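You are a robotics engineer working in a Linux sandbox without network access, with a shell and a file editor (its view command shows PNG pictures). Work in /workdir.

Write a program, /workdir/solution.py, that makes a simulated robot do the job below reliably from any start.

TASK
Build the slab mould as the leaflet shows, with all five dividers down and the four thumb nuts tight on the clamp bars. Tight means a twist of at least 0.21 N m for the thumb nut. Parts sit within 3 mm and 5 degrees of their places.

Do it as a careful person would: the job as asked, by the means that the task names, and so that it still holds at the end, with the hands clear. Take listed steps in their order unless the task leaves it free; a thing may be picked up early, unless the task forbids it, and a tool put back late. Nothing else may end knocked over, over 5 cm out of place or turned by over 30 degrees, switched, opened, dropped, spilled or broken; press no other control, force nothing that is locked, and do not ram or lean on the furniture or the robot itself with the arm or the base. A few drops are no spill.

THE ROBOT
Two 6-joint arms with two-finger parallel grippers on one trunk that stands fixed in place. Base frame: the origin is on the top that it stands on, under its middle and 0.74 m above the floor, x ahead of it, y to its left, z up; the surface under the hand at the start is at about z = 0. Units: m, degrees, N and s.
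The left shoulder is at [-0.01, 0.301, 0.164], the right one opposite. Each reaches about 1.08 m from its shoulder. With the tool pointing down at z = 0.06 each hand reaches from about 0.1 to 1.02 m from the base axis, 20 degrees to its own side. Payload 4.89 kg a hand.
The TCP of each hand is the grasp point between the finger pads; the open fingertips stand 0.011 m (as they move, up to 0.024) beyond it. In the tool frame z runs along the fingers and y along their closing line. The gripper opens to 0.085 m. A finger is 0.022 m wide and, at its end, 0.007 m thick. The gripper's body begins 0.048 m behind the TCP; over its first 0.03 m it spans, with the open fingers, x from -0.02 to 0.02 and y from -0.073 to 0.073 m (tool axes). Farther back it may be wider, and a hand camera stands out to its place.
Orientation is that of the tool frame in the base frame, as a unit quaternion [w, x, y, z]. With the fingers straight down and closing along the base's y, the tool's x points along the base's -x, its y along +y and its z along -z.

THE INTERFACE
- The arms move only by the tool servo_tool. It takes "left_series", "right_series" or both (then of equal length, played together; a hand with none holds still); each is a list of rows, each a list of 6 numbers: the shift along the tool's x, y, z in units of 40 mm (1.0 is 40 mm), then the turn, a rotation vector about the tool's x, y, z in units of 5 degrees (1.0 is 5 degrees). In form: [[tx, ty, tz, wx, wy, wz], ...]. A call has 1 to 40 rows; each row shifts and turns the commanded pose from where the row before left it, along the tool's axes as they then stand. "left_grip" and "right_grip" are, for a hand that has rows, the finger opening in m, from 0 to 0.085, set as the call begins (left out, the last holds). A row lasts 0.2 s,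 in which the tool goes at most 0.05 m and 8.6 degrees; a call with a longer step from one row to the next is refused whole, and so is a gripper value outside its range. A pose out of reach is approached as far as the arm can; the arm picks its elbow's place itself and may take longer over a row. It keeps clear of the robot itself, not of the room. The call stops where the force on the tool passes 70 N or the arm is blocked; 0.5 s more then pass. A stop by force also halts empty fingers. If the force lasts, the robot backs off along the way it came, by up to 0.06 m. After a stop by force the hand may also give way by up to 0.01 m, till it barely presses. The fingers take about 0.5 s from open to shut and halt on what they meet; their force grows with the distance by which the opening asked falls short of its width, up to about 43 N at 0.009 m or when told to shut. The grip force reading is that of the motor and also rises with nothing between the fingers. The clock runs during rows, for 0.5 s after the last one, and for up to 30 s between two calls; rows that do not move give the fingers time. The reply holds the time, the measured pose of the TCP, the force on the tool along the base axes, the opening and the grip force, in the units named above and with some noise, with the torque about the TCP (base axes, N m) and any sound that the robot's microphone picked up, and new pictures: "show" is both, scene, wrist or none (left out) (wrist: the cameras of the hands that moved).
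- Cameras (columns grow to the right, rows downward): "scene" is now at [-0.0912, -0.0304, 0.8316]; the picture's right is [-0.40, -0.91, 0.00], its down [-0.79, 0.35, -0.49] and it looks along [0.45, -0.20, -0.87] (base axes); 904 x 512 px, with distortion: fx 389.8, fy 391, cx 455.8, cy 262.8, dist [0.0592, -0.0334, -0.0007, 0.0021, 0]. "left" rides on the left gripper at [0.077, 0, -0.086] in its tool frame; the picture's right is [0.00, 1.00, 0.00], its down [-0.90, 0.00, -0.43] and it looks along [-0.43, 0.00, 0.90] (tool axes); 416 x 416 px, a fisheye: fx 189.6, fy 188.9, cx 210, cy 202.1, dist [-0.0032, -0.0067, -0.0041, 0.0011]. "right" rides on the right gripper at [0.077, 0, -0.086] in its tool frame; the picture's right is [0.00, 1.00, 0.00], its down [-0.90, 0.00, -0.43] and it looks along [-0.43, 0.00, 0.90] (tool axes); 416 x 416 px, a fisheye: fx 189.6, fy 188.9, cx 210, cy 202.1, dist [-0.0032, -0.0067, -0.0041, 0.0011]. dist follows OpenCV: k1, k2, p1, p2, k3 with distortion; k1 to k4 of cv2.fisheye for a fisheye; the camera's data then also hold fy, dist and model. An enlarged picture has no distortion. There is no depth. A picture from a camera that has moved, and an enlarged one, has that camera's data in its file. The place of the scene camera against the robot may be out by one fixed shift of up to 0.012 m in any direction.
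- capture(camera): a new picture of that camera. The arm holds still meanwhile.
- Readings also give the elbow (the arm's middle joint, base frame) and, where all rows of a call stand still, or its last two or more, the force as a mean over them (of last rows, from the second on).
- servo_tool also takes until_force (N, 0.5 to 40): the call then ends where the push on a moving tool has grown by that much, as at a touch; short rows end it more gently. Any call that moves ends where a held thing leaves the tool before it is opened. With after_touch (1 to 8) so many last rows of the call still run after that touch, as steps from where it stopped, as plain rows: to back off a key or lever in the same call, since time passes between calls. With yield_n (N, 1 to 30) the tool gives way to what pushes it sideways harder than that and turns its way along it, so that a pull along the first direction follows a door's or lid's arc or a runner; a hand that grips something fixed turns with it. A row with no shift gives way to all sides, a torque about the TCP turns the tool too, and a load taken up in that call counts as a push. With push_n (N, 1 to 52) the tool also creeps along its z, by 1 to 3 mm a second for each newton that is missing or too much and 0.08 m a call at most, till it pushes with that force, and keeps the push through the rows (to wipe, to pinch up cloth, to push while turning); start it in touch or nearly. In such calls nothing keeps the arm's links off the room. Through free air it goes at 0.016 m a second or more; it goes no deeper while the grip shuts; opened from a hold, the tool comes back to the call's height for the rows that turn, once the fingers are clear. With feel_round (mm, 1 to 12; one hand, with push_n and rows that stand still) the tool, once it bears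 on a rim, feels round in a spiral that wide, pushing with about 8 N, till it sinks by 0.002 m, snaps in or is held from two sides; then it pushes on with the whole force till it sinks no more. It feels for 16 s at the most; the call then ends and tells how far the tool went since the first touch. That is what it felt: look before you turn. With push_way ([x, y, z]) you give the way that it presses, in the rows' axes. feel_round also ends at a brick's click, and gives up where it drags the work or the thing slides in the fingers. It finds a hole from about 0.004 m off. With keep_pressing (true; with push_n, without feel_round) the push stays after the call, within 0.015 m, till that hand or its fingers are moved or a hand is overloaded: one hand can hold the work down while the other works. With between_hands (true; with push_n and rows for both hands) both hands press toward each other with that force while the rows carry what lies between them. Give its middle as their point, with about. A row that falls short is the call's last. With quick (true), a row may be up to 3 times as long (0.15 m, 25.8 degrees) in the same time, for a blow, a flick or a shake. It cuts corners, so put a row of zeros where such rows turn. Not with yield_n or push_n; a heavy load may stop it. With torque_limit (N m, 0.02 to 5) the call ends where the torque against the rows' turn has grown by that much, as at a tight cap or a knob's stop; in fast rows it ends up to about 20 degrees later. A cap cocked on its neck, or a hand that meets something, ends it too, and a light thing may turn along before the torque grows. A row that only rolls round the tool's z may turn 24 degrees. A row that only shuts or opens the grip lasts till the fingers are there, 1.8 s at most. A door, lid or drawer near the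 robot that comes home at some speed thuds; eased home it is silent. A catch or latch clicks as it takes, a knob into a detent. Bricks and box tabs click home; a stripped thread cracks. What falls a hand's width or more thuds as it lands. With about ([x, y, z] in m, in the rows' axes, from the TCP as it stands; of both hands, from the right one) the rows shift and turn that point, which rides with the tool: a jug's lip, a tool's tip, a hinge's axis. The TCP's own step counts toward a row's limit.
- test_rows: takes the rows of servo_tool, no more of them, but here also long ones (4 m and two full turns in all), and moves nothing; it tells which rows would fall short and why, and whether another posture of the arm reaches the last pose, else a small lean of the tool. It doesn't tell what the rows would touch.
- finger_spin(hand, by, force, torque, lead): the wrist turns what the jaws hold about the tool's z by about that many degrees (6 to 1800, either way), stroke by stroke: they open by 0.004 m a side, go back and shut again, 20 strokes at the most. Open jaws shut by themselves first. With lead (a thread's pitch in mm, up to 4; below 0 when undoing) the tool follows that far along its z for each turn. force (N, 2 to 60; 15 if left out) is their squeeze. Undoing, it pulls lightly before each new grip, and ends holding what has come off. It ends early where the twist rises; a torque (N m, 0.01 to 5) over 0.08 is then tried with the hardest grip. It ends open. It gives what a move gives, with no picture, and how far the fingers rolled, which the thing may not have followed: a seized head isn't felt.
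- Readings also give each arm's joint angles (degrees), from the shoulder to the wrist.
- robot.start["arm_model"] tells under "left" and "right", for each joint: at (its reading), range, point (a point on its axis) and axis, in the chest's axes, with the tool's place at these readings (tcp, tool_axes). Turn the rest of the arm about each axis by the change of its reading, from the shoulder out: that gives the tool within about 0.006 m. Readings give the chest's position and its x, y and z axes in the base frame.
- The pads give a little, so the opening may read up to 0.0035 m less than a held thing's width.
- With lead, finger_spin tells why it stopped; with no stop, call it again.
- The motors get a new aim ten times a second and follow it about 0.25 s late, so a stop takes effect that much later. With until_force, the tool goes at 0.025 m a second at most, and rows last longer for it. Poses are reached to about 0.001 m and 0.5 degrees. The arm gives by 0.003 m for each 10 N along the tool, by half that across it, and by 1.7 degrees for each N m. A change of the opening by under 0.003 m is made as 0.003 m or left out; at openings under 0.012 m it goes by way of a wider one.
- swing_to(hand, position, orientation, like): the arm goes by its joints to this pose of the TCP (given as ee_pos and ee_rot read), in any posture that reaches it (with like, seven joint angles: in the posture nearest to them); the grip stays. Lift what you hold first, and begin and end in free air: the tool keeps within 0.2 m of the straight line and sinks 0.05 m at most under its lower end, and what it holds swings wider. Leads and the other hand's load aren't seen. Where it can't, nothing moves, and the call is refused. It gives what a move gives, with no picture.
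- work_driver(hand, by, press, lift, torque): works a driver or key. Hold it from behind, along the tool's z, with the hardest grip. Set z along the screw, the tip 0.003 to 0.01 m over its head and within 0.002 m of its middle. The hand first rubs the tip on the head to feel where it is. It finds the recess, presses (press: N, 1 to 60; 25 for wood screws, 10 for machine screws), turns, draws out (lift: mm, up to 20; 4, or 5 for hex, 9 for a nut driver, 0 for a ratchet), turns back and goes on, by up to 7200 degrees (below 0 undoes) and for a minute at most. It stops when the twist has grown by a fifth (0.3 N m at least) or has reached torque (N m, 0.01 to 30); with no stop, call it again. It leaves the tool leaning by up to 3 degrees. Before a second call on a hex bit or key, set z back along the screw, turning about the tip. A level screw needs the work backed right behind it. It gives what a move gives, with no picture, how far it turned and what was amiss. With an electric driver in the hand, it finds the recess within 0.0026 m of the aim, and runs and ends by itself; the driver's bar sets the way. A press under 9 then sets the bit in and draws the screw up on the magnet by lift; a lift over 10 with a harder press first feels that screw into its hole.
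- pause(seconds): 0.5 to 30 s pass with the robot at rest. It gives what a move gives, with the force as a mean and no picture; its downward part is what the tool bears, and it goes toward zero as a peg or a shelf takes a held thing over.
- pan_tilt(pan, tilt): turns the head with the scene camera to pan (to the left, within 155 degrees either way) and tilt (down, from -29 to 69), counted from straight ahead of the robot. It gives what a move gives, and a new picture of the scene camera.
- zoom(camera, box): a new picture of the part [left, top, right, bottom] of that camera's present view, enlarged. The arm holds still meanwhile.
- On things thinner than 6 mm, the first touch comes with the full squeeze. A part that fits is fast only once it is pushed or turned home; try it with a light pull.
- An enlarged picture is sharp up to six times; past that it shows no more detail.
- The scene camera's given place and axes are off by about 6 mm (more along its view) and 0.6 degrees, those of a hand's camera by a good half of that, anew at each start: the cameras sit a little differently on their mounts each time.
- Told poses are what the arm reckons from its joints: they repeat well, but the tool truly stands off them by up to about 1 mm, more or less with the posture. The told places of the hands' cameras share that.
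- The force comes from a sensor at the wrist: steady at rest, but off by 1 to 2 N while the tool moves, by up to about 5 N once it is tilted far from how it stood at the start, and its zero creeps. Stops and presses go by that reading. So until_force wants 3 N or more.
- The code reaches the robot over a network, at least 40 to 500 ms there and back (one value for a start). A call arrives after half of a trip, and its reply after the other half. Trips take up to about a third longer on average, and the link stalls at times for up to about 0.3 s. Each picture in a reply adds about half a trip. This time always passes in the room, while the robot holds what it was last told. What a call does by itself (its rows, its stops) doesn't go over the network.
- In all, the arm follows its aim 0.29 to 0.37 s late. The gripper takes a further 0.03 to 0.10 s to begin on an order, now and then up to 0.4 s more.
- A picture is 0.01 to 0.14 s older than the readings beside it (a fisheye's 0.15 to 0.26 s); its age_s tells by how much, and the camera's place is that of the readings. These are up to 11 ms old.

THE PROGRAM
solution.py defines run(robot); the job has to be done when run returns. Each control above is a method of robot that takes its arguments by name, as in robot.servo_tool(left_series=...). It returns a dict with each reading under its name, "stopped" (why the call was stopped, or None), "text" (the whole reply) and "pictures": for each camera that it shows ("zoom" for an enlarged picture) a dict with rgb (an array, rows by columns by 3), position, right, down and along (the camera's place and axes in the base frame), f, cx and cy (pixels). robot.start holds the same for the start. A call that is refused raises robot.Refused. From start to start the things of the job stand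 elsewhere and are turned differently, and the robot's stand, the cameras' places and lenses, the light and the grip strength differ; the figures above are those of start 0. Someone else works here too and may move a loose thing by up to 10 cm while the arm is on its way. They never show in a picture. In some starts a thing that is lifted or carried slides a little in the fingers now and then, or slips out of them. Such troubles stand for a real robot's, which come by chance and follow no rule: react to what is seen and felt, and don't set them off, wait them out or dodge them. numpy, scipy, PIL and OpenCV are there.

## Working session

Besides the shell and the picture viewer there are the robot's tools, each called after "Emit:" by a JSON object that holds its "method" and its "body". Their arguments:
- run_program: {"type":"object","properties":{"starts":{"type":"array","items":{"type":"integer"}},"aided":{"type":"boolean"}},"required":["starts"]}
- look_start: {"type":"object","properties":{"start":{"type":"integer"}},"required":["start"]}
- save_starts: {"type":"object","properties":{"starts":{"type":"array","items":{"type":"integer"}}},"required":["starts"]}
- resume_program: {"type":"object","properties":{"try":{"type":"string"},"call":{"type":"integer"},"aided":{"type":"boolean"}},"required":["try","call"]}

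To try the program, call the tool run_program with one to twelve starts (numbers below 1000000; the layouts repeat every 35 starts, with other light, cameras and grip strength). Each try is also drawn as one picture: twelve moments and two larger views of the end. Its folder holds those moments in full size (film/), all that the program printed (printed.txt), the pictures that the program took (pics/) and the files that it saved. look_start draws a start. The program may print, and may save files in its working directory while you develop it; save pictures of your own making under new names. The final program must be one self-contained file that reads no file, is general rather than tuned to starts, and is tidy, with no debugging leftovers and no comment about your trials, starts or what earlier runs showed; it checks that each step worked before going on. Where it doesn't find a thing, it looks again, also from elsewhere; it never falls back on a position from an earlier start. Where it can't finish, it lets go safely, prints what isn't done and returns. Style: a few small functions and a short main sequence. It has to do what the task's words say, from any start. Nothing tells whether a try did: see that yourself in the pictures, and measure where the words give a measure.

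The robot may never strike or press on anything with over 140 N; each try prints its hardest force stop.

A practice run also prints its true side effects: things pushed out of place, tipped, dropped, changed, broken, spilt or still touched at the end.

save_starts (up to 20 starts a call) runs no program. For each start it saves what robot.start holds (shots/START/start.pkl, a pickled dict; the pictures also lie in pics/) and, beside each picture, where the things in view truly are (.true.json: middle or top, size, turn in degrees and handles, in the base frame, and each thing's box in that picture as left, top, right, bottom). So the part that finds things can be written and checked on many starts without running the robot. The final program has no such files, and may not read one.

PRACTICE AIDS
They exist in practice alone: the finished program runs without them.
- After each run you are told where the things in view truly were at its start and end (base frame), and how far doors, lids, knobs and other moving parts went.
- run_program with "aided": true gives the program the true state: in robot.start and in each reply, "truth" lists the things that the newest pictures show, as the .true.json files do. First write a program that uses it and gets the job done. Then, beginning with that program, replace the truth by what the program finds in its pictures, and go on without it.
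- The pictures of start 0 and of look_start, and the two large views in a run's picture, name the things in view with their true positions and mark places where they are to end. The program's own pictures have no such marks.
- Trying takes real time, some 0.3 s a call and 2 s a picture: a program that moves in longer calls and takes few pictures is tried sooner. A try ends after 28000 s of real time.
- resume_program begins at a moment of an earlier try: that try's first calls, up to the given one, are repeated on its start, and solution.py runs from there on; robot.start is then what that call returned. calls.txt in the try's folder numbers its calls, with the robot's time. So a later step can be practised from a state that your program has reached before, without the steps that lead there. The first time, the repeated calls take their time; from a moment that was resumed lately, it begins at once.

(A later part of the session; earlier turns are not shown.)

```bash
cd /workdir; cat src/60_main.py; cat b.sh; cat dev/ln.sh
```

```text
# ---------------------------------------------------------------- the job

MOST_STEPS, MOST_SETBACKS = 90, 10


def get_ready(bench):
    """Find the base and the walls, calibrate the hand cameras and find the parts."""
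    views = look_round(bench)
    bench.move_base(next(iter(sightings(views, BASE)), bench.base.pose))
    calibrate_hands(bench)
    bench.room = find_room(views, bench.base.pose)
    bench.take_stock(views)
    bench.ready = True


def add_part(bench, kind):
    """Build in the next part of a kind, or first make the room that this needs."""
    calibrate_hands(bench)
    plan = best_plan(bench, bench.loose(kind), bench.open_slots(kind), bench.arms)
    part, awkward = plan.grip.part, plan.cost > TOO_RISKY
    if make_room(bench, awkward) or awkward and relay(bench, part):
        return
    if kind is LONG:    # a held long divider hides one of the boards that guide it
        survey(bench, END)
    if plan.grip.cost < 2 * TOO_RISKY:
        inspect(bench, plan.grip)
        plan = best_plan(bench, [part], [plan.slot], [plan.grip.arm])
    elif not easy_grips(bench, part, bench.arms):
        bench.mistakes.append(part.pose)
        bench.lose(part)
    if plan.cost > 2 * TOO_RISKY:
        raise NoWay(f"no grip on a {kind.name}")
    take(bench, plan.grip, lambda: build_in(bench, plan))


def next_step(bench):
    """What is to be done next, as a function, or None when the mould is built."""
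    errands = [arm.errand for arm in bench.arms if arm.errand]
    kind = next((kind for kind in ORDER if bench.open_slots(kind)), None)
    if errands or not kind:
        return errands[0] if errands else None
    if not bench.ready:
        return lambda: get_ready(bench)
    if bench.lost and (bench.setbacks < 4 or not bench.loose(kind)):
        return lambda: recover(bench, max(bench.lost, key=lambda part: part.kind.standing is kind))
    return lambda: (add_part if bench.loose(kind) else look_again)(bench, kind)


def back_off(bench):
    """After trouble: lift the hands clear, and note a part that has left the fingers or has to be let go."""
    for arm in bench.arms:
        lowest = height_over(arm, pose()) if arm.held else arm.pose[2, 3] - TIP
        clear = raised(arm.aim, CRUISE - lowest)
        snagged = lowest < CRUISE - .01 and arm.move(clear, until_force=15)
        if arm.held and (snagged or not arm.feels(arm.held.kind)):
            arm.held.pose = arm.pose @ arm.hold
            bench.lose(arm.held)
            arm.grip(arm.held.kind.width + .01)
            arm.held = arm.errand = None
            if snagged:
                arm.move(clear, until_force=15)


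def clear_hands(bench):
    """Put down what a hand still holds, and take both hands up and away from the work."""
    for arm in bench.arms:
        if arm.held:
            with suppress(Trouble):
                put_aside(bench, Grip(0, arm, arm.held, inv(arm.hold), 0, arm.hold))
        if arm.held:
            with suppress(Trouble):
                go(bench, arm, around(arm, .4, *polar(arm, arm.aim)[1:]))
            arm.move(raised(arm.aim, -height_over(arm, pose())), until_force=5)
            arm.grip(arm.opening + .01)
            arm.held = None
            arm.move(arm.aim @ pose(z=LOOK), until_force=15)
        with suppress(Trouble):
            go(bench, arm, raised(arm.aim, max(0, .28 - arm.aim[2, 3])))


def report(bench):
    missing = [f"{len(bench.open_slots(kind))} x {kind.name}" for kind in ORDER if bench.open_slots(kind)]
    if missing:
        print("Not done. Still to be built in:", ", ".join(missing))
    elif any(arm.errand for arm in bench.arms):
        print("Not done. The last thumb nut is not known to be tight.")
    else:
        print("Done. All boards, dividers and bars are down, and the four thumb nuts are tight.")


def run(robot):
    bench = Bench(robot)
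    for step in itertools.islice(iter(lambda: next_step(bench), None), MOST_STEPS):
        try:
            step()
            bench.setbacks = 0
        except (Trouble, robot.Refused, ValueError) as trouble:    # the last: a picture with too little to fit
            bench.setbacks += 1
            back_off(bench)
            if bench.setbacks == MOST_SETBACKS:
                print("Giving up:", trouble)
                break
    clear_hands(bench)
    report(bench)
#!/bin/sh
# usage: b.sh "dict(stop='thumb nut',run='017',call=12)"
cd /workdir; cat src/*.py dev/hook.py | python3 -c "import sys;print(sys.stdin.read().replace('__CFG__',sys.argv[1]))" "${1:-dict()}" > solution.py; cp solution.py dev/core.py; python3 -c "import solution" && rm -rf __pycache__
#!/bin/sh
# ln.sh run from to
awk -v a=$2 -v b=$3 '/^   # /{n=$2} n>=a&&n<=b' /workdir/runs/$1/o.txt | sed 's/  */ /g; s/-0\.0 /0 /g; s/ 0\.0 / 0 /g; s/-\?0\.0\]/0]/g' | cut -c1-${4:-150}
```

```bash
cd /workdir; cat dev/hook.py; python3 dev/sm.py 048 | cut -c1-200 | head -90
```

```text
# ======== dev wrapper
import sys as _sys, pickle as _pk, time as _time, traceback as _tb, os as _os
_G=globals()
_CFG=__CFG__
class _Rec:
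    def __init__(s,robot):
        s._r=robot; s.start=robot.start; s.Refused=robot.Refused; s.n=_CFG.get('call',0); s.last=robot.start
        s._f=open('rec.pkl','wb'); s._dump(('start',{'call':s.n},robot.start))
    def _dump(s,e):
        r=e[2]
        if isinstance(r,dict) and r.get('pictures'):
            r=dict(r); r['pictures']={k:dict(p,rgb=cv2.imencode('.png',p['rgb'],[cv2.IMWRITE_PNG_COMPRESSION,1])[1]) for k,p in r['pictures'].items()}
        _pk.dump((e[0],e[1],r),s._f); s._f.flush()
    def __getattr__(s,name):
        if name.startswith('__'): raise AttributeError(name)
        def call(**k):
            s.n+=1
            if s.n>_CFG.get('call',0)+_CFG.get('most',1100) or _os.path.exists('/workdir/dev/STOP'): print('GUARD');raise _Done
            if (name in('capture','zoom') or 'show' in k) and _B: _save('v%d'%s.n)
            try: r=getattr(s._r,name)(**k)
            except s._r.Refused as e:
                s._dump((name,k,str(e))); print('   #',s.n,name,'REFUSED',e); raise
            s._dump((name,k,r)); _show(s.n,name,k,r); s.last=r
            return r
        return call
def _e6(T): return '[%.1f %.1f %.1f | %.1f %.1f %.1f]'%(*T[:3,3]*1e3,*Rotation.from_matrix(T[:3,:3]).as_euler('ZYX',degrees=True))
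def _show(n,name,k,r):
    x={a:b for a,b in r.items() if not a.startswith(('left_','right_','left joints','right joints','chest','head','stops so far','stopped in')) and a not in('text','stopped','time_s','truth','pictures')}
    if name in('capture','zoom','test_rows','pan_tilt'): print('   #',n,name,x or ''); return
    for side in ('left','right'):
        if side+'_series' in k or k.get('hand')==side:
            o=' '.join('%s=%s'%(a.replace(side+'_',''),round(b,4) if isinstance(b,float) else b) for a,b in k.items() if 'series' not in a and a not in('hand',)).replace('show=wrist','LOOK')
            w,a,b,c=r[side+'_ee_rot'];T=frame(Rotation.from_quat([a,b,c,w]).as_matrix(),r[side+'_ee_pos'])@TOOL
            print('   #',n,'t%.0f'%r['time_s'],side[0].upper(),len(k.get(side+'_series',[])),o,_e6(T),'F',*r.get(side+'_mean force',r[side+'_wrist_force']),'M',*r[side+'_moment'],'w%.1f'%(r[side+'_gripper_width']*1e3),('STOP '+r['stopped'].split('): ')[-1].split(';')[0][:70].replace('the force on the tool changed by as much as was asked','touch')) if r['stopped'] else '',('EXTRA '+str(x)) if x else '')
Bench.found=None;_B=[];_CK=[None];_none=None
class _P(_pk.Pickler):
    def persistent_id(s,o):
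        if isinstance(o,_Rec): return 'robot'
        if type(o).__name__=='function' and '<' in o.__qualname__: return '_none'
        if isinstance(o,Kind): return ([k for k,v in _G.items() if v is o]+['LYING[%s]'%k for k,v in _G.items() if v is o.standing])[0]
        if isinstance(o,type) and _G.get(o.__name__) is o: return o.__name__
        if isinstance(o,np.ndarray) and o.size>1e5 and not (s.full and o.shape==GRID_SHAPE): return 'big'
def _save(tag):
    import io
    f=io.BytesIO();p=_P(f);p.full=tag[0]=='c';p.dump(_B[0])
    if _CK[0] is None:_CK[0]=open('ck.pkl','wb')
    _pk.dump((tag,__import__('zlib').compress(f.getvalue(),1)),_CK[0]);_CK[0].flush()
def _load(run,tag,robot=None):
    import io,glob,zlib
    f=open(glob.glob(f'/workdir/runs/{run}*/ck.pkl')[0],'rb')
    while True:
        t,d=_pk.load(f)
        if t==tag: break
    u=_pk.Unpickler(io.BytesIO(zlib.decompress(d)));u.persistent_load=lambda n:robot if n=='robot' else np.ones(GRID_SHAPE) if n=='big' else eval(n,_G)
    return u.load()
def _fmt(a):
    if isinstance(a,Kind): return a.name
    if isinstance(a,Part): return a.kind.name+_e6(a.pose)
    if isinstance(a,Arm): return a.side
    if isinstance(a,Plan): return 'plan %.1f slot%d turn%d %s'%(a.cost,a.slot,a.turn,_fmt(a.grip))
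    if isinstance(a,Grip): return 'grip %.1f %s %s hand%s o%.0f'%(a.cost,a.arm.side,_fmt(a.part),_e6(a.hand),a.opening*1e3)
    if isinstance(a,np.ndarray) and a.shape==(4,4): return _e6(a)
    if isinstance(a,(float,np.floating)): return '%.3f'%a
    if isinstance(a,(int,str,bool,np.bool_)): return str(a)
    return ''
def _trace(owner,name,before=None,after=None):
    if not (name in owner if isinstance(owner,dict) else hasattr(owner,name)): return
    f=owner[name] if isinstance(owner,dict) else getattr(owner,name)
    def g(*a,**k):
        if before: before(*a)
        r=f(*a,**k)
        if after: after(r,*a)
        return r
    owner.__setitem__(name,g) if isinstance(owner,dict) else setattr(owner,name,g)
def _say(name): return lambda *a:print('>',name,*[s for s in map(_fmt,a) if s])
class _Done(BaseException): pass
def _step(b):
    kind=next((k for k in ORDER if b.open_slots(k)),BASE)
    n=b.arms[0].robot.n;print('=====',kind.name,'call',n,'t',b.readings['time_s'],'cpu %.0f'%_time.process_time());_save('c%d'%n)
    if _CFG.get('stop')==kind.name or _CFG.get('stop')=='lost' and not b.lost and not any(a.errand for a in b.arms): raise _Done
def _stock(r,b,*a):
    print('  room',*[_e6(T) for T,_ in b.room]);print('  base',_e6(b.base.pose),'clutter',(b.clutter==0).sum())
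    for k in ORDER: print('  stock',k.name,*[_e6(p.pose) for p in b.loose(k)])
def _install():
    for n in 'inspect take build_in calibrate look_round set_down slide move_aside back_off put_aside wiggle recover hand_over drag_clear survey'.split(): _trace(_G,n,_say(n))
    _trace(_G,'next_step',_step);_trace(Bench,'take_stock',None,_stock)
    _trace(_G,'calibrate',None,lambda r,b,a:print('  mount',_e6(a.mount),_e6(b.base.pose)))
    _trace(_G,'fit',None,lambda r,*a:_G.__setitem__('_share',r[1]))
    _trace(_G,'locate',None,lambda r,*a:_G.__setitem__('_share',r[1]))
    _trace(_G,'measure_hold',None,lambda r,a,*v:print('      hold',_e6(a.hold),'%.2f'%_share))
    _trace(_G,'nudge',lambda a,h,g:print('      err',_e6(inv(g)@h@a.hold)))
    _trace(Bench,'confirm',None,lambda r,b,v,p,*a:print('      confirm',_fmt(p),'%.2f'%_share))
    _trace(Bench,'measure_mould',None,lambda r,b,*a:print('      mould %.2f'%r,_e6(b.base.pose),*['%s%d(%.1f %.1f %.1f)'%(p.kind.name[0],p.slot,*(inv(SEATS[p.kind][p.slot])@p.seat)[:2,3]*1e3,wrap(yaw_of(inv(SEATS[p.kind][p.slot])@p.seat),180)) for p in b.built() if p.kind in(SIDE,END,LONG)]))
    _trace(_G,'press_home',None,lambda r,*a:print('excess %.1f'%(r*1e3)));_trace(_G,'spin_tight',None,lambda r,*a:print('tight',r))
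    _trace(_G,'resting',None,lambda r,*a:print('      found',r[0].name,(r[0].size*1e3).round(),r[0] is NUT_ON_HEAD,_e6(r[1])))
    _lk=likeliest
    def lk(found,near,least):
        found=list(found);print('      cands',*['%.2f%s t%.0f'%(s,(T[:3,3]*1e3).round(),tilt_of(T)) for s,T in sorted(found,key=lambda f:-f[0])[:5]]);return _lk(found,near,least)
    _G['likeliest']=lk
    _trace(Trouble,'__init__',lambda s,*a:print('!! TROUBLE',*a))
    def true(kind,near):
        T=_B[0].readings.get('truth') or [];T=T['things'] if isinstance(T,dict) else T
        t=min([t for t in T if t['name']==kind.name],key=lambda t:norm(t['centre']-near[:3,3]),default=None)
        return t and '%s yaw %d tilt %d'%(np.round(np.array(t['centre'])*1e3),t['yaw'],t['tilt'])
    _G['_true']=true
    _trace(_G,'resting',None,lambda r,k,T:print('      TRUE',true(k,T)))
    if 'chaos' in _CFG:
        rng=[];lf=lift;mv=Arm.move
        def dice(p):
            if not rng: rng.append(np.random.default_rng([_CFG.get('seed',0),int(abs(_B[0].base.pose[1,3])*1e6)]))
            return rng[0].random()<p
        def fall(a,way):
            print('CHAOS',a.held.kind.name);a.follow(way,grip=a.opening+.004);a.grip(0)
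            if not a.feels(a.held.kind): raise Trouble('chaos: left the tool')
        def lift2(a):
            if a.held not in _B[0].lost and a.held.kind.name in _CFG.get('kinds',a.held.kind.name) and dice(_CFG['chaos']):
                end=a.aim@pose(z=LOOK);travel(a,[a.aim@pose(z=rng[0].uniform(.035,.085))],until_force=12);fall(a,[a.aim]);travel(a,[end])
            else: lf(a)
        _G['lift']=lift2
    if 'code' in _CFG: exec(open('/workdir/dev/'+_CFG['code']).read(),_G)
_run=run
def run(robot):
    out=_sys.stdout; _sys.stdout=open('o.txt','w',buffering=1)
    np.set_printoptions(precision=2,suppress=True,linewidth=200)
    R=_Rec(robot);_install();init=Bench.__init__
    def make(b,robot):
        if 'call' in _CFG:
            b.__dict__.update(_load(_CFG['run'],_CFG.get('tag','c')+str(_CFG['call']),R).__dict__);_G['get_ready']=lambda b:None
            if 'clutter' in _CFG: b.clutter=_load(_CFG['run'],'c%d'%_CFG['clutter']).clutter
            for a in b.arms: a.__dict__.setdefault('errand',None);a.__dict__.setdefault('calibrated',True)
            b.__dict__.setdefault('lost',[]);b.__dict__.setdefault('tries',defaultdict(list));b.__dict__.setdefault('setbacks',0);b.ready=True;b.found=None
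        else: init(b,robot)
        _B.append(b)
    Bench.__init__=make
    try: _run(R)
    except _Done: pass
    except Exception: print(_tb.format_exc()); print(_tb.format_exc()[-300:],file=out)
    print('END t',_B[0].readings['time_s'],'cpu %.0f'%_time.process_time())
    _sys.stdout=out
## 048_start141
  si@0 [look_round@0] si@33 si@62 !68 the fingers met something beside a side board; si@69 
 en@97 [slide@97] en@110 en@139 lo@165 lo@201 [wiggle@226] cr@239 cr@267 cr@295 cl@323 cl@349 [wiggle@364] [wiggle@366] 
 th@379 th@408 [slide@408] th@421 th@450 th@477 [set_down@485] th@492 ba@t Done. All boards, dividers and bars are down, and the four thumb nuts are tight. END t 1613.0 cpu 126
## 048_start143
  si@0 [look_round@0] si@31 #40 STOP the held thing left the tool; !40 the right arm was stopped on its way (stopped in row 1 (righ; si@42 [recover@42] tNone si@53 si@80 
 en@110 en@136 lo@166 [wiggle@197] [wiggle@199] [wiggle@205] [wiggle@208] [wiggle@211] !212 a long divider does not go down; lo@213 [put_aside@213] [set_down@213] lo@221 !233 a long divider is not whe
 cr@789 cr@817 cr@848 cl@876 cl@903 [set_down@911] cl@918 th@948 th@975 th@1002 th@1030 
 ba@t Done. All boards, dividers and bars are down, and the four thumb nuts are tight. END t 2762.6 cpu 506
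## 048_start145
  si@0 [look_round@0] si@33 si@59 [set_down@68] si@75 [slide@75] si@87 en@118 [slide@118] en@131 [slide@131] en@143 [slide@143] en@155 [slide@155] en@167 en@194 
 lo@221 #237 STOP the held thing left the tool; !237 the right arm was stopped on its way (stopped in row 1 (righ; lo@239 [recover@239] [look_round@249] tNone lo@285 lo@321 #337 STOP the held thing le
 cr@449 cr@479 cr@507 cl@535 cl@563 th@589 th@617 !629 the thumb nut is not in the fingers as it was; th@630 [put_aside@630] [set_down@630] th@637 th@665 th@693 [set_down@701] th@708 
 ba@t Done. All boards, dividers and bars are down, and the four thumb nuts are tight. END t 1886.7 cpu 204
## 048_start147
  si@0 [look_round@0] si@35 !40 the fingers met something beside a side board; si@41 si@67 
 en@95 en@124 lo@150 lo@188 cr@226 [wiggle@244] cr@257 cr@285 cl@313 cl@339 [slide@339] cl@352 [set_down@361] cl@368 
 th@396 th@424 th@451 th@483 ba@t Done. All boards, dividers and bars are down, and the four thumb nuts are tight. END t 1453.4 cpu 83
## 048_start148
  si@0 [look_round@0] nw si@33 si@60 [set_down@68] si@75 [slide@75] si@87 en@115 en@142 
 lo@172 lo@208 cr@246 cr@276 cr@306 cl@334 cl@360 [wiggle@379] th@389 th@416 th@445 th@473 
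 ba@t Done. All boards, dividers and bars are down, and the four thumb nuts are tight. END t 1611.3 cpu 80
## 048_start151
  si@0 [look_round@0] si@31 si@57 en@86 en@112 lo@138 lo@175 cr@212 cr@240 cr@268 cl@298 cl@327 [set_down@335] cl@342 nw cl@343 nw cl@343 nw cl@343 
 th@371 th@401 th@429 th@458 ba@t Done. All boards, dividers and bars are down, and the four thumb nuts are tight. END t 1521.2 cpu 75
## 048_start153
  si@0 [look_round@0] si@33 si@61 en@87 en@114 lo@142 lo@180 [wiggle@208] [wiggle@210] 
 cr@223 cr@252 cr@282 cl@312 cl@339 th@368 th@396 th@424 th@453 ba@t Done. All boards, dividers and bars are down, and the four thumb nuts are tight. END t 1495.7 cpu 71
## 048_start157
  si@0 [look_round@0] si@33 si@59 en@87 en@116 lo@142 lo@182 cr@222 cr@250 cr@280 cl@308 cl@335 
 th@362 th@390 th@422 th@451 [set_down@460] th@467 ba@t Done. All boards, dividers and bars are down, and the four thumb nuts are tight. END t 1589.6 cpu 81
## 048_start159
  si@0 [look_round@0] si@31 [wiggle@50] si@60 #70 STOP the held thing left the tool; !70 the left arm was stopped on its way (stopped in row 1 (left ; si@72 [recover@72] tNone [put_aside@91] [set_down
 en@202 en@231 lo@259 lo@295 [wiggle@320] [wiggle@322] [wiggle@324] !326 a long divider does not find its way in; lo@327 [put_aside@327] [set_down@327] lo@335 [wiggle@364] [wiggle@367] [wiggle@370] !3
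 cr@418 cr@449 cr@478 [wiggle@495] [wiggle@497] cl@510 cl@536 [wiggle@555] th@565 th@594 th@622 th@652 [set_down@660] th@667 
 ba@t Done. All boards, dividers and bars are down, and the four thumb nuts are tight. END t 1904.7 cpu 134
## 048_start167
  si@0 [look_round@0] si@37 si@65 [slide@65] si@77 [set_down@86] si@93 en@122 en@152 
 lo@178 lo@216 cr@252 cr@280 cr@312 cl@342 cl@370 [set_down@378] cl@385 [wiggle@400] [wiggle@406] 
 th@416 th@445 th@472 th@500 ba@t Done. All boards, dividers and bars are down, and the four thumb nuts are tight. END t 1449.8 cpu 89
## 048_start172
  si@0 [look_round@0] si@31 [wiggle@53] si@63 [slide@63] si@75 [set_down@84] si@91 [slide@91] si@103 
 en@129 en@155 lo@182 [slide@182] lo@195 [slide@195] lo@207 lo@246 [wiggle@271] cr@284 cr@314 cr@342 [look_round@342] cr@371 
 cl@399 cl@427 th@455 th@486 th@517 th@544 [slide@544] th@556 [slide@556] th@568 [set_down@576] th@583 
 ba@t Done. All boards, dividers and bars are down, and the four thumb nuts are tight. END t 1739.5 cpu 218
## 048_start173
  si@0 [look_round@0] si@33 si@61 en@87 en@114 lo@144 lo@180 [wiggle@205] cr@218 cr@246 cr@274 [wiggle@291] 
 cl@304 cl@331 [set_down@339] cl@346 th@372 th@400 th@427 th@454 [set_down@462] th@469 
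 ba@t Done. All boards, dividers and bars are down, and the four thumb nuts are tight. END t 1381.1 cpu 92
```

```bash
cd /workdir; dev/ln.sh 048_start159 60 200 170 | head -260
```

```text
 # 60 t148 L 1 LOOK [234.4 -59.1 154.9 | -91.6 -0.2 0] F 0.53 -0.13 -0.32 M -0.01 0.02 0 w60.4 
 mould 0.98 [328.2 -61.3 0 | 88.4 0 0] s1(0 -0.1 -0.1)
===== side board call 60 t 147.5 cpu 49
> inspect grip 0.1 left side board[376.3 223.6 0 | 179.4 0 0] hand[0.0 0 53.0 | 180.0 0 0] o40
 # 61 t151 L 13 grip=0.06 [376.8 223.8 137.7 | -0.8 0.1 0.1] F -0.2 0 0.0 M 0 -0.03 0.02 w60.4 
 # 62 t152 L 1 LOOK [377.0 223.7 137.9 | -0.8 0.1 0.1] F -0.05 -0.01 0.03 M -0.01 -0.03 0.02 w60.4 
 confirm end board[300.1 320.4 0 | 179.9 0 0] 1.00
 confirm end board[321.2 283.8 0 | -4.1 0 0] 0.98
 confirm thumb nut[213.2 364.4 0 | 0 0.0 0] 1.00
 confirm side board[376.3 223.8 0 | 179.5 0 0] 1.00
> take grip 0.1 left side board[376.3 223.8 0 | 179.5 0 0] hand[0.0 0 53.0 | 180.0 0 0] o40
 # 63 t154 L 2 grip=0.04 [376.6 223.4 92.9 | -0.8 0.1 0.1] F 0.5 -0.7 0.7 M 0.1 0.07 0.01 w40.0 
 # 64 t157 L 1 until_force=6 [376.3 223.5 52.7 | -0.2 0.1 0.1] F 1.4 -0.5 -0.2 M 0.06 0.18 0.01 w40.0 
 # 65 t158 L 1 LOOK [376.4 223.5 52.9 | -0.2 0.1 0.1] F 1.07 -0.46 -0.25 M 0.07 0.14 0.01 w40.0 
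 confirm side board[375.7 223.8 0 | 179.5 0 0] 0.97
 # 66 t159 L 1 grip=0.0 [376.4 223.4 52.9 | -0.5 0.1 0.2] F 1.11 -0.45 -0.02 M 0.01 0.23 -0.01 w26.0 
 # 67 t160 L 1 LOOK [376.4 223.4 52.9 | -0.5 0.1 0.2] F 1.11 -0.53 -0.04 M 0.06 0.01 -0.02 w26.0 
 # 68 t165 L 2 until_force=12 [376.5 223.4 137.8 | -0.3 0.1 0.1] F 0 -0.7 -2.0 M 0.1 0 0.0 w26.0 
> build_in plan 0.4 slot0 turn0 grip 0.1 left side board[375.7 223.8 0 | 179.5 0 0] hand[0.0 0 53.0 | 180.0 0 0] o40
 # 69 t168 L 14 [425.1 -64.7 177.3 | -91.6 0.2 0.2] F 0.2 -0.1 -2.0 M 0.03 0.02 0.01 w26.0 
 # 70 t170 L 1 [385.7 -63.3 161.0 | -91.6 0.2 0.2] F 0.7 -0.2 0.1 M 0.04 0.08 -0.02 w0.0 STOP the held thing left the tool 
!! TROUBLE the left arm was stopped on its way (stopped in row 1 (left hand): the held thing left the tool; the commanded pose is now the measured one)
> back_off
 # 71 t171 L 1 until_force=15 [385.9 -63.2 178.0 | -91.6 0.2 0.2] F 0.5 0.3 -0.7 M -0.02 0.05 -0.02 w0.0 
 # 72 t172 L 1 grip=0.036 [385.9 -63.2 177.9 | -91.6 0.2 0.2] F 0.49 0.03 -0.44 M 0.01 0.04 -0.02 w36.0 
===== side board call 72 t 172.5 cpu 51
> recover side board[386.1 -62.4 125.1 | 88.4 -0.2 -0.2]
 # 73 t175 L 8 [132.2 7.0 380.5 | -60.0 -0.1 0.2] F 0.5 0.1 -0.8 M 0 0.06 -0.01 w36.0 
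 # 74 t178 R 10 grip=0.085 [384.5 16.9 239.9 | 27.5 0.2 0.1] F 0.4 0 1.4 M 0.03 0.03 0.04 w85.2 
 # 75 t179 R 1 LOOK [384.7 16.6 240.4 | 27.5 0.1 0.1] F 0.52 -0.28 1.42 M 0.06 0.06 0.04 w85.2 
 # 76 t180 R 2 grip=0.085 [373.2 -70.8 239.8 | 27.5 -0.1 0.3] F 1.0 -0.3 0.7 M 0.01 0.14 0.02 w85.2 
 # 77 t181 R 1 LOOK [373.4 -70.6 239.8 | 27.5 0.1 0.2] F 0.77 -0.16 0.34 M 0.03 0.12 0.02 w85.2 
 # 78 t183 R 2 grip=0.085 [453.0 -108.6 240.2 | 27.5 0.2 0.3] F 0.9 -0.1 0.6 M -0.01 0.11 0 w85.2 
 # 79 t184 R 1 LOOK [452.9 -108.4 240.4 | 27.5 0.1 0.2] F 0.52 0.06 0.91 M -0.03 0.06 0.01 w85.2 
 # 80 t185 R 2 grip=0.085 [513.0 -44.0 240.1 | 27.5 0.3 0.1] F -0.1 -0.4 0.9 M 0.05 -0.04 0.03 w85.2 
 # 81 t186 R 1 LOOK [513.0 -44.2 240.1 | 27.5 0.1 0.1] F 0.03 -0.31 0.73 M 0.04 -0.04 0.04 w85.2 
 # 82 t188 R 2 grip=0.085 [470.4 33.1 240.7 | 27.5 0.1 0] F 0.2 -0.7 1.0 M 0.13 0.01 0.03 w85.2 
 # 83 t189 R 1 LOOK [470.4 33.1 240.7 | 27.5 0.1 0.1] F 0.25 -0.75 0.95 M 0.13 0.04 0.02 w85.2 
 confirm long divider[316.0 -260.0 6.0 | 0.9 0 0] 0.86
 cands 0.74[369. -61. 17.] t1 0.74[369. -61. 17.] t0 0.74[369. -61. 17.] t0 0.74[369. -61. 17.] t0 0.74[369. -61. 17.] t0
 found side board [286. 26. 50.] False [368.6 -61.1 16.6 | 87.7 0.2 0.7]
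 TRUE None
> take grip 0.2 left side board[368.6 -61.1 16.6 | 87.7 0.2 0.7] hand[0.0 0 53.0 | 180.0 0 0] o40
 # 84 t206 R 9 [453.8 -277.1 380.3 | -0.1 -0.2 0.1] F -0.2 0 0.7 M 0 -0.04 0.03 w85.2 
 # 85 t209 L 8 [369.8 -60.5 154.7 | -92.3 0 -0.6] F 0.3 -0.2 -0.3 M 0.03 0.01 -0.03 w36.0 
 # 86 t210 L 2 grip=0.04 [369.3 -60.9 109.9 | -92.2 0 -0.5] F 0.3 -0.2 0.1 M 0.03 0.06 0.02 w40.0 
 # 87 t212 L 1 until_force=6 [369.4 -61.0 69.7 | -92.2 0 -0.5] F 0.1 -0.7 0.1 M 0.1 0.01 0.01 w40.0 
 # 88 t214 L 1 LOOK [369.3 -61.0 69.8 | -92.2 0 -0.5] F -0.03 -0.82 0 M 0.11 0 0.01 w40.0 
 # 89 t215 L 1 grip=0.0 [369.3 -61.0 69.8 | -92.3 0.1 -0.4] F -0.02 -0.61 0.11 M 0.06 -0.09 0.01 w26.0 
 # 90 t216 L 1 LOOK [369.3 -61.0 69.8 | -92.3 0.1 -0.4] F -0.01 -0.49 0.11 M 0.16 -0.06 -0.01 w26.0 
 # 91 t220 L 2 until_force=12 [369.9 -60.4 154.4 | -92.3 0 -0.5] F 0.5 -0.5 -2.8 M 0.06 0.06 -0.01 w26.0 
> put_aside grip 0.2 left side board[368.6 -61.1 16.6 | 87.7 0.2 0.7] hand[0.0 0 53.0 | 180.0 0 0] o40
> set_down grip 0.2 left side board[368.6 -61.1 16.6 | 87.7 0.2 0.7] hand[0.0 0 53.0 | 180.0 0 0] o40 [150.0 -50.0 0 | 90.0 0 0]
 # 92 t223 R 6 [422.8 -210.9 620.0 | 9.8 -0.3 -0.1] F 0.7 0 0.5 M -0.01 0.08 0.02 w85.2 
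 # 93 t225 L 8 [149.7 -49.6 178.2 | -90.1 -0.1 0.1] F 0.5 0 -2.4 M 0.04 0.06 -0.02 w26.0 
 # 94 t227 L 2 [150.1 -49.7 103.2 | -90.1 -0.2 0] F 0.6 0.4 -2.4 M -0.05 0.08 0.02 w26.0 
 # 95 t230 L 2 until_force=8 [150.5 -50.1 53.7 | -90.1 -0.1 0.1] F 0.1 0.2 -1.8 M -0.04 0.01 0.02 w26.0 STOP touch 
 # 96 t231 L 1 LOOK [150.5 -50.1 53.9 | -90.1 -0.1 0.1] F 0.16 0.37 -1.76 M -0.08 -0.01 0.01 w26.0 
 # 97 t232 L 1 grip=0.04 [150.5 -50.1 53.9 | -90.1 -0.1 0.1] F 0.15 0.37 0.21 M 0 0.03 0.01 w39.6 
 # 98 t233 L 1 [150.2 -49.5 98.2 | -90.1 -0.2 0] F -0.5 -0.2 -0.4 M 0.02 -0.07 -0.01 w39.6 
 # 99 t235 L 1 grip=0.06 [150.0 -49.4 138.4 | -90.1 -0.2 0] F 0.1 0.1 -0.8 M -0.03 0.02 -0.01 w59.6 
===== side board call 99 t 234.8 cpu 67
> recover side board[150.0 -50.0 0 | 90.0 0 0]
 # 100 t236 R 3 [288.8 -227.7 619.7 | 19.6 0 0] F 0.9 -0.2 0.3 M 0.03 0.11 0.04 w85.2 
 # 101 t238 L 5 grip=0.085 [185.3 -176.3 239.5 | -59.0 0.3 0.2] F 0.3 -0.3 -0.3 M 0.08 0.04 0.01 w85.2 
 # 102 t239 L 1 LOOK [185.0 -176.3 239.9 | -59.1 0.2 0.1] F 0.98 -0.48 -0.1 M 0.08 0.13 0.01 w85.2 
 # 103 t242 L 8 [111.7 124.8 379.6 | -60.1 -0.6 -0.2] F 0.1 0 -0.6 M 0.01 0.01 0 w85.2 
 # 104 t245 R 10 grip=0.085 [257.0 -18.7 240.1 | 56.1 0.1 -0.2] F 0.5 0.4 0.3 M -0.06 0.05 0.04 w85.2 
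 # 105 t246 R 1 LOOK [256.5 -18.7 239.4 | 56.1 -0.1 -0.1] F 0.75 0.32 0.49 M 0 0.1 0.02 w85.2 
 # 106 t247 L 2 [59.9 120.8 379.6 | -70.0 -0.2 0.1] F 0.1 0.4 0.8 M -0.01 0.02 -0.02 w85.2 
 # 107 t248 R 2 grip=0.085 [224.7 63.9 239.3 | 56.1 0.1 -0.1] F 0 -0.1 0.7 M -0.01 -0.01 0.03 w85.2 
 # 108 t250 R 1 LOOK [225.0 63.7 239.5 | 56.1 -0.1 -0.1] F 0.13 -0.08 0.68 M -0.02 0.02 0.03 w85.2 
 # 109 t252 L 6 [59.3 120.8 619.0 | -70.0 -0.3 0] F 0 0.0 -0.6 M 0.03 0 0.01 w85.2 
 # 110 t253 R 2 grip=0.085 [135.5 57.6 240.5 | 56.1 -0.1 -0.2] F 0.4 0.5 0.6 M -0.06 0.07 0.02 w85.2 
 # 111 t254 R 1 LOOK [135.5 57.6 240.4 | 56.1 -0.1 -0.1] F 0.05 0.68 0.84 M -0.08 0.01 0.02 w85.2 
 # 112 t256 R 2 grip=0.085 [113.2 -27.9 240.6 | 56.1 -0.4 0] F 0 0.7 0.4 M -0.1 -0.02 0.01 w85.2 
 # 113 t256 R 1 LOOK [113.4 -27.7 240.2 | 56.1 -0.1 -0.1] F 0.11 0.58 0.54 M -0.07 0.01 0.01 w85.2 
 found side board [286. 26. 50.] False [151.5 -50.0 0 | -90.0 0 0]
 TRUE None
===== side board call 113 t 256.5 cpu 72
> inspect grip 0.2 right side board[151.5 -50.0 0 | -90.0 0 0] hand[0.0 0 53.0 | 180.0 0 0] o40
 # 114 t263 R 6 grip=0.06 [151.6 -50.4 138.4 | 90.0 0.2 0.1] F -0.3 0 0.3 M 0.01 -0.06 0.03 w60.0 
 # 115 t264 R 1 LOOK [151.6 -50.4 138.6 | 89.8 0.2 0] F -0.23 0.08 0.61 M 0 -0.05 0.02 w60.0 
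 confirm side board[150.9 -49.6 0 | -90.2 0 0] 1.00
> take grip 0.2 right side board[150.9 -49.6 0 | -90.2 0 0] hand[0.0 0 53.0 | 180.0 0 0] o40
 # 116 t267 R 2 grip=0.04 [150.7 -50.0 93.8 | 89.8 0.3 0] F 0.8 -0.1 1.3 M 0 0.1 0.05 w40.0 
 # 117 t270 R 1 until_force=6 [150.6 -50.1 53.1 | 89.8 0.2 0] F -0.3 0.3 0.9 M -0.02 -0.06 0.04 w40.0 
 # 118 t271 R 1 LOOK [150.6 -50.2 53.2 | 89.8 0.2 0] F -0.13 0.35 0.84 M -0.04 -0.02 0.03 w40.0 
 confirm side board[150.6 -49.4 0 | -90.2 0 0] 1.00
 # 119 t272 R 1 grip=0.0 [150.5 -50.2 53.2 | 89.8 0.2 0] F -0.29 0.25 1.04 M 0.05 -0.03 0.08 w26.0 
 # 120 t274 R 1 LOOK [150.5 -50.2 53.2 | 89.8 0.2 0] F -0.54 0.13 1.14 M -0.05 -0.03 -0.01 w26.0 
 # 121 t278 R 2 until_force=12 [151.0 -50.5 138.4 | 89.8 0.2 0] F 0 0.1 -1.7 M -0.02 -0.03 0.01 w26.0 
> build_in plan 0.6 slot0 turn0 grip 0.2 right side board[150.6 -49.4 0 | -90.2 0 0] hand[0.0 0 53.0 | 180.0 0 0] o40
 # 122 t286 R 25 [425.1 -63.9 178.3 | -91.8 -0.1 0.2] F 0.1 0.6 -0.6 M -0.08 0.01 0.03 w26.0 
 # 123 t286 R 1 [385.2 -62.6 161.6 | -91.6 0 0.2] F -0.4 0.3 -1.0 M -0.05 -0.05 0.02 w26.0 
 # 124 t288 R 1 LOOK [385.4 -62.6 161.7 | -91.6 -0.2 0] F 0.21 0.16 -0.58 M -0.01 0.04 0.02 w26.0 
 hold [0.7 0.3 -53.2 | 180.0 0 0] 0.94
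 mould 0.95 [328.8 -61.1 0 | 88.9 0 0] s1(-0.1 -0.1 -0.1)
 err [-1.2 40.1 11.5 | -0.6 0 0]
 # 125 t289 R 1 [425.8 -62.5 148.9 | -91.0 0 0] F 0.1 0.4 1.2 M -0.07 -0.01 0.02 w0.0 STOP the held thing left the tool 
!! TROUBLE the right arm was stopped on its way (stopped in row 1 (right hand): the held thing left the tool; the commanded pose is now the measured one)
> back_off
 # 126 t291 R 1 until_force=15 [425.4 -62.8 178.3 | -91.1 0 0.2] F 0 0.2 0.7 M -0.02 -0.02 0.01 w0.0 
 # 127 t292 R 1 grip=0.036 [425.5 -62.7 178.2 | -91.1 0 0.2] F -0.12 0.01 0.82 M 0.01 -0.03 0.01 w36.0 
===== side board call 127 t 292.1 cpu 76
> recover side board[425.8 -63.5 125.1 | 88.9 0 -0.2]
 # 128 t296 R 15 grip=0.085 [528.4 18.9 239.3 | 24.2 0 -0.4] F 0.4 -1.1 1.1 M 0.17 0.03 0.02 w85.2 
 # 129 t297 R 1 LOOK [528.4 18.8 239.4 | 24.2 -0.1 -0.2] F 0.38 -0.97 0.94 M 0.14 0.01 0.02 w85.2 
 # 130 t299 R 2 grip=0.085 [439.9 24.5 239.5 | 24.2 0 -0.2] F -0.1 -0.4 0.8 M 0.08 -0.05 0.04 w85.2 
 # 131 t300 R 1 LOOK [440.3 24.5 239.4 | 24.2 0.1 -0.1] F -0.05 -0.3 0.83 M 0.06 -0.01 0.04 w85.2 
 # 132 t301 R 2 grip=0.085 [407.4 -57.2 239.6 | 24.2 -0.1 0] F 0.4 0 0.7 M 0 0.05 0.02 w85.2 
 # 133 t302 R 1 LOOK [407.6 -56.8 239.5 | 24.2 0 -0.2] F 0.31 0.1 0.74 M -0.02 0.05 0.03 w85.2 
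 # 134 t304 R 2 grip=0.085 [475.9 -114.2 239.7 | 24.2 0.1 0] F 0.2 -0.1 1.0 M 0.01 0.01 0.04 w85.2 
 # 135 t305 R 1 LOOK [475.4 -113.9 239.7 | 24.2 0 -0.2] F 0.49 -0.29 1.23 M 0.05 0.05 0.03 w85.2 
 # 136 t307 R 2 grip=0.085 [549.9 -66.4 239.7 | 24.2 0.1 -0.1] F 0.2 -0.6 1.2 M 0.08 0.02 0.03 w85.2 
 # 137 t308 R 1 LOOK [549.9 -66.4 239.7 | 24.2 0 -0.2] F 0.13 -0.63 1.2 M 0.1 0 0.03 w85.2 
 cands 0.84[381. -62. 29.] t88 0.83[381. -62. 29.] t89 0.83[381. -62. 29.] t89 0.82[382. -62. 30.] t91 0.82[382. -62. 30.] t91
 found side board [286. 50. 26.] False [355.8 -61.4 16.4 | 88.0 -0.1 1.6]
 TRUE None
> take grip 0.4 left side board[355.8 -61.4 16.4 | 88.0 -0.1 1.6] hand[0.0 0 25.0 | 180.0 0 0] o64
 # 138 t324 R 7 [454.1 -275.7 379.9 | -0.2 0.1 -0.2] F 0.1 -0.1 1.0 M 0.04 -0.01 0.03 w85.2 
 # 139 t328 L 15 [358.9 -62.4 126.3 | -91.9 0.2 -1.4] F 0.6 -0.1 0.3 M 0.02 0.06 0.01 w85.2 
 # 140 t329 L 2 grip=0.064 [356.8 -62.3 80.9 | -91.9 0.2 -1.4] F 1.0 0.1 0.6 M 0.03 0.13 0.02 w64.4 
 # 141 t332 L 1 until_force=6 [356.1 -62.6 41.2 | -91.9 0.2 -1.4] F 1.0 0 0.0 M 0 0.14 -0.01 w64.4 
 # 142 t333 L 1 LOOK [356.0 -62.6 41.4 | -91.9 0.2 -1.4] F 0.72 -0.09 -0.03 M 0.01 0.07 0 w64.4 
 # 143 t335 L 1 grip=0.0 [355.9 -62.5 41.6 | -91.9 0.2 -1.2] F -0.09 0.39 0.36 M 0.03 0 0.0 w50.4 
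 # 144 t336 L 1 LOOK [355.9 -62.5 41.6 | -91.9 0.2 -1.2] F -0.14 0.26 0.02 M -0.01 -0.06 -0.02 w50.4 
 # 145 t340 L 2 until_force=12 [357.9 -62.4 125.9 | -91.9 0.1 -1.3] F 1.0 0 -2.2 M 0.01 0.14 -0.01 w50.0 
> hand_over grip 0.4 left side board[355.8 -61.4 16.4 | 88.0 -0.1 1.6] hand[0.0 0 25.0 | 180.0 0 0] o64
 # 146 t345 L 14 [430.5 90.2 245.8 | -0.3 0 -45.0] F -0.2 -0.4 -2.5 M -0.04 -0.08 0.05 w50.0 
 # 147 t346 L 1 LOOK [430.9 90.5 245.8 | -0.3 0.1 -45.2] F -0.36 -0.23 -2.79 M -0.06 -0.1 0.05 w50.0 
 # 148 t349 R 8 grip=0.05 [368.8 2.8 317.1 | -0.3 -0.1 44.6] F 0.1 0.6 1.7 M -0.2 0.03 0.09 w50.0 
 # 149 t353 R 2 until_force=6 [369.0 63.3 256.9 | -0.3 -0.1 44.8] F -0.5 -0.2 2.1 M -0.16 -0.03 0.03 w50.0 
 # 150 t355 R 1 grip=0.0 [369.0 62.8 256.9 | -0.4 0 44.9] F -0.82 -1.14 2.19 M -0.09 -0.06 0.1 w26.0 
 # 151 t356 R 1 LOOK [369.2 62.8 256.9 | -0.4 0 44.9] F -1.02 -1.42 2.19 M -0.25 -0.04 0 w26.0 
 # 152 t357 L 1 grip=0.064 [431.0 90.5 245.8 | -0.3 0 -45.3] F -0.71 0.43 -1.5 M -0.17 -0.16 0.09 w63.6 
 # 153 t358 L 1 [431.0 122.2 277.6 | -0.3 -0.1 -45.4] F -0.7 -0.2 -0.4 M -0.07 -0.13 0.05 w64.0 
 # 154 t359 L 1 grip=0.06 [430.7 150.2 305.4 | -0.2 -0.1 -45.4] F -0.4 0 -1.5 M -0.19 -0.11 0.04 w60.0 
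> put_aside grip 0 right side board[355.8 -61.4 16.4 | 88.0 -0.1 1.6] hand[60.9 0 53.0 | 180.0 0 0] o50
> set_down grip 0 right side board[430.0 159.6 159.4 | 179.7 -0.1 -44.9] hand[60.9 0 53.0 | 180.0 0 0] o50 [500.0 200.0 0 | -150.0 0 0]
 # 155 t362 L 7 [289.9 226.8 379.7 | -20.1 -0.1 0.1] F 0.8 0.3 0 M -0.03 0.13 0.01 w60.0 
 # 156 t365 R 8 [448.0 170.0 177.2 | 30.0 0.1 -0.2] F 1.1 -0.1 1.1 M -0.04 0.26 0.04 w26.0 
 # 157 t366 R 2 [447.9 170.1 102.3 | 29.9 0.1 -0.1] F 0.3 0 0.8 M -0.06 0.15 0.05 w26.0 
 # 158 t369 R 2 until_force=8 [447.9 170.0 53.3 | 29.9 -0.2 -0.2] F 0 0.1 1.9 M 0.02 -0.1 0.05 w26.0 STOP touch 
 # 159 t370 R 1 LOOK [447.9 169.9 53.3 | 30.0 -0.1 -0.3] F 0.17 0.09 1.72 M -0.11 0.09 0.07 w26.0 
 # 160 t371 R 1 grip=0.04 [447.9 169.9 53.2 | 30.0 -0.1 -0.3] F 0.21 0.08 1.32 M -0.04 0 0.04 w39.6 
 # 161 t372 R 1 [448.0 170.0 99.0 | 30.0 -0.2 -0.2] F 0.7 0.4 0.5 M -0.04 0.07 0.02 w39.6 
 # 162 t374 R 1 grip=0.06 [447.6 169.4 138.3 | 30.0 -0.2 -0.2] F 0.3 -0.1 0.8 M 0.03 0.02 0.02 w59.6 
===== side board call 162 t 374.1 cpu 93
> recover side board[500.0 200.0 0 | -150.0 0 0]
 # 163 t377 R 9 [269.5 -55.7 379.5 | 39.6 -0.1 0] F 0.2 -0.7 0.6 M 0.09 0.02 0.04 w59.6 
 # 164 t379 L 6 grip=0.085 [485.6 183.4 239.5 | -6.8 0.4 0.2] F 0.3 0.1 0.3 M -0.01 0.03 0 w85.2 
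 # 165 t380 L 1 LOOK [485.4 183.6 239.7 | -6.8 0.1 0.2] F 0.22 0.35 0.4 M -0.07 0.02 0.01 w85.2 
 # 166 t382 L 2 grip=0.085 [545.9 119.2 239.5 | -6.8 0 0.1] F 0 -0.4 0.7 M 0.05 0.01 0.01 w85.2 
 # 167 t384 L 1 LOOK [545.9 119.1 239.5 | -6.7 0 0.1] F 0.1 0.2 0.26 M 0.01 0.1 0.01 w85.2 
 # 168 t385 L 2 grip=0.085 [626.3 156.8 239.1 | -6.7 0.2 0] F -0.2 0.5 0.7 M -0.05 -0.01 0 w85.2 
 # 169 t386 L 1 LOOK [625.8 156.4 239.2 | -6.7 0 0.1] F -0.31 0.21 0.82 M 0.02 -0.04 0.01 w85.2 
 # 170 t388 L 2 grip=0.085 [614.4 243.8 239.6 | -6.8 -0.1 -0.1] F 0.2 -0.2 0.3 M 0.03 0.02 0 w85.2 
 # 171 t389 L 1 LOOK [614.4 243.7 239.7 | -6.7 0 0.1] F 0.44 -0.2 0.1 M 0.05 0.04 0 w85.2 
 # 172 t390 L 2 grip=0.085 [528.1 260.9 239.6 | -6.8 -0.3 0] F 0.7 -0.1 0.5 M 0.01 0.1 -0.01 w85.2 
 # 173 t391 L 1 LOOK [528.4 260.6 239.5 | -6.8 0 0.1] F 0.86 -0.02 0.58 M 0 0.12 -0.01 w85.2 
 confirm end board[300.1 320.0 0 | 179.8 0 0] 1.00
 confirm end board[321.5 283.6 0 | -4.2 0 0] 1.00
 confirm thumb nut[519.0 292.7 0 | 0 0.0 0] 1.00
 confirm thumb nut[518.7 292.8 0 | 0 0.0 0] 1.00
 found side board [286. 26. 50.] False [500.4 199.9 0 | -150.1 0 0]
 TRUE None
===== side board call 173 t 391.3 cpu 97
> inspect grip 0.2 left side board[500.4 199.9 0 | -150.1 0 0] hand[0.0 0 53.0 | 180.0 0 0] o40
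 # 174 t397 L 6 grip=0.06 [500.5 199.5 137.7 | 29.7 0.1 0] F -0.2 0.6 0.8 M -0.08 -0.03 0.02 w60.4 
 # 175 t398 L 1 LOOK [500.6 199.7 138.0 | 29.5 0.1 0] F -0.11 0.75 0.99 M -0.11 -0.05 0.02 w60.4 
 confirm end board[321.3 283.9 0 | -4.3 0 0] 1.00
 confirm side board[500.3 199.4 0 | -150.2 0 0] 1.00
> take grip 0.2 left side board[500.3 199.4 0 | -150.2 0 0] hand[0.0 0 53.0 | 180.0 0 0] o40
 # 176 t400 L 2 grip=0.04 [500.4 199.8 93.1 | 29.5 0.1 0] F 0.7 -0.2 1.0 M 0.04 0.1 0 w40.4 
 # 177 t402 L 1 until_force=6 [500.8 199.7 52.7 | 29.5 0.1 0] F 0.2 0.4 0.3 M -0.05 0 0.0 w40.4 
 # 178 t403 L 1 LOOK [500.7 199.7 52.8 | 29.5 0.1 0] F 0.13 0.36 0.21 M -0.03 0 0.0 w40.4 
 confirm side board[500.2 199.4 0 | -150.3 0 0] 0.97
 # 179 t405 L 1 grip=0.0 [500.6 199.7 52.8 | 29.5 0.1 0] F -0.4 0.41 1.07 M -0.07 0.05 -0.02 w26.0 
 # 180 t406 L 1 LOOK [500.6 199.7 52.8 | 29.5 0.1 0] F -0.68 0.4 0.84 M 0.02 -0.01 0.01 w26.0 
 # 181 t410 L 2 until_force=12 [500.2 199.9 137.9 | 29.5 0.1 0] F 0.8 0.7 -2.2 M -0.11 0.12 -0.01 w26.0 
> build_in plan 0.9 slot0 turn0 grip 0.2 left side board[500.2 199.4 0 | -150.3 0 0] hand[0.0 0 53.0 | 180.0 0 0] o40
 # 182 t412 R 5 [289.5 -226.2 380.0 | 19.8 0.1 0.4] F -0.3 -0.7 1.5 M 0.09 -0.04 0.02 w59.6 
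 # 183 t418 L 27 [426.3 -63.7 176.6 | -91.1 0.2 -0.1] F -0.2 -0.1 -1.9 M 0.02 -0.02 0.01 w26.0 
 # 184 t420 L 1 [386.2 -62.5 159.7 | -91.0 0.2 0] F 0.5 0.5 -1.9 M -0.06 0.09 0.02 w26.0 
 # 185 t420 L 1 LOOK [386.5 -62.6 159.7 | -91.0 0.2 -0.1] F 0.6 0.43 -1.94 M -0.04 0.07 0.01 w26.0 
 hold [-0.7 -0.1 -52.8 | -179.8 0 0] 1.00
 mould 0.96 [328.2 -61.2 0 | 88.5 0 0] s1(-0.2 -0.2 -0.2)
 err [1.1 38.9 9.9 | 0.7 -0.2 0.1]
 # 186 t422 L 1 [425.7 -65.2 149.0 | -91.5 0.2 -0.1] F 0 0.4 -2.2 M -0.06 -0.03 -0.01 w26.0 
 # 187 t423 L 1 LOOK [425.4 -65.2 149.5 | -91.5 0.2 -0.1] F -0.12 0.32 -2.12 M -0.05 -0.02 0 w26.0 
 err [-0.5 -0.1 -0.3 | 0.2 -0.2 0.1]
 # 188 t424 L 1 until_force=6 [425.6 -64.7 144.6 | -91.5 0.2 -0.1] F 0.3 -0.1 -1.4 M 0.12 0.02 0.01 w26.0 STOP touch 
 # 189 t425 L 1 LOOK [425.6 -64.7 144.9 | -91.5 0.2 -0.1] F 0.27 -0.24 -1.5 M 0.09 -0.03 0.02 w26.0 
> wiggle left 0.002 0.002 0.004 -1.000 0
 # 190 t432 L 30 [425.0 -64.7 140.1 | -91.5 0.1 -0.1] F 0.44 0.21 -1.41 M -0.11 -0.03 -0.03 w26.0 
 # 191 t433 L 2 [425.0 -64.7 140.1 | -91.5 0.1 -0.1] F 0.43 0.27 -1.39 M -0.07 0.04 -0.02 w26.0 
 # 192 t435 L 1 until_force=6 [425.3 -64.4 132.8 | -91.5 0.1 -0.1] F 0.6 -0.3 -1.1 M 0.05 0.07 0.01 w26.0 
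 # 193 t436 L 1 LOOK [425.3 -64.5 132.9 | -91.5 0.1 -0.1] F 0.18 -0.27 -1.57 M 0.02 0.02 0.02 w26.0 
 # 194 t439 L 2 until_force=7 [425.4 -64.8 68.6 | -91.5 -0.1 -0.1] F 0.1 0.7 -0.5 M -0.12 0.02 0 w26.0 STOP touch 
 # 195 t440 L 1 LOOK [425.4 -64.8 68.8 | -91.5 0.1 -0.1] F 0.21 0.64 -0.89 M -0.1 0.06 -0.01 w26.0 
 # 196 t442 L 1 grip=0.04 [425.4 -64.8 68.8 | -91.5 0.1 -0.1] F 0.23 0.56 0.41 M -0.07 0.05 0 w39.6 
 # 197 t443 L 1 [424.7 -64.4 103.7 | -91.5 0.1 -0.1] F -0.1 0 -0.1 M -0.01 -0.03 0 w39.6 
 # 198 t444 L 3 grip=0.0 [429.1 -64.9 103.5 | -91.5 0.1 -0.1] F 0.35 0.74 -0.22 M -0.12 0.08 0.01 w0.0 
 # 199 t446 L 1 until_force=8 [429.1 -65.0 90.0 | -91.5 0.1 -0.1] F 0.5 0.4 1.8 M -0.08 0.03 0 w0.0 STOP touch 
 # 200 t447 L 1 [429.1 -65.0 90.0 | -91.5 0.1 -0.1] F 0.25 0.26 1.34 M -0.03 0.08 0.01 w0.0 
excess 0.3
```

```bash
cd /workdir; python3 dev/sm.py 048 | sed -n '/start143/,/start145/p'; grep -c "=====" runs/048_start*/o.txt
```

```text
## 048_start143
  si@0 [look_round@0] si@31 #40 STOP the held thing left the tool; !40 the right arm was stopped on its way (stopped in row 1 (righ; si@42 [recover@42] tNone si@53 si@80 
 en@110 en@136 lo@166 [wiggle@197] [wiggle@199] [wiggle@205] [wiggle@208] [wiggle@211] !212 a long divider does not go down; lo@213 [put_aside@213] [set_down@213] lo@221 !233 a long divider is not where it was seen; lo@233 lo@269 [look_round@269] lo@288 [recover@288] tNone #317 STOP the held thing left the tool; !317 the right arm was stopped on its way (stopped in row 1 (righ; lo@319 [recover@319] tNone [hand_over@338] [put_aside@348] [set_down@348] lo@356 [recover@356] [look_round@366] !410 a fallen long divider is not to be seen; lo@410 [look_round@410] lo@430 #446 STOP the held thing left the tool; !446 the left arm was stopped on its way (stopped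 in row 1 (left ; lo@448 [recover@448] tNone lo@458 [wiggle@495] [wiggle@498] !512 the fingers did not close on a long divider; lo@513 [recover@513] tNone [hand_over@533] !537 the right arm was stopped on its way (stopped in row 2 (righ; lo@538 [put_aside@538] [set_down@538] lo@545 [recover@545] tNone !562 the fingers did not close on a long divider; lo@563 [recover@563] tNone !581 the fingers did not close on a long divider; lo@582 [recover@582] tNone !600 the fingers did not close on a long divider; lo@601 [recover@601] tNone #618 STOP the held thing left the tool; !619 the fingers did not close on a long divider; lo@620 [recover@620] tNone [drag_clear@631] lo@637 [recover@637] tNone [hand_over@656] [put_aside@665] [set_down@665] lo@673 [recover@673] [look_round@683] !725 a fallen long divider is not to be seen; lo@725 [look_round@725] lo@744 [wiggle@770] [wiggle@772] [wiggle@776] [wiggle@779] 
 cr@789 cr@817 cr@848 cl@876 cl@903 [set_down@911] cl@918 th@948 th@975 th@1002 th@1030 
 ba@t Done. All boards, dividers and bars are down, and the four thumb nuts are tight. END t 2762.6 cpu 506
## 048_start145
runs/048_start141/o.txt:21
runs/048_start143/o.txt:41
runs/048_start145/o.txt:31
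runs/048_start147/o.txt:20
runs/048_start148/o.txt:19
runs/048_start151/o.txt:21
runs/048_start153/o.txt:17
runs/048_start157/o.txt:18
runs/048_start159/o.txt:28
runs/048_start167/o.txt:20
runs/048_start172/o.txt:26
runs/048_start173/o.txt:19
```

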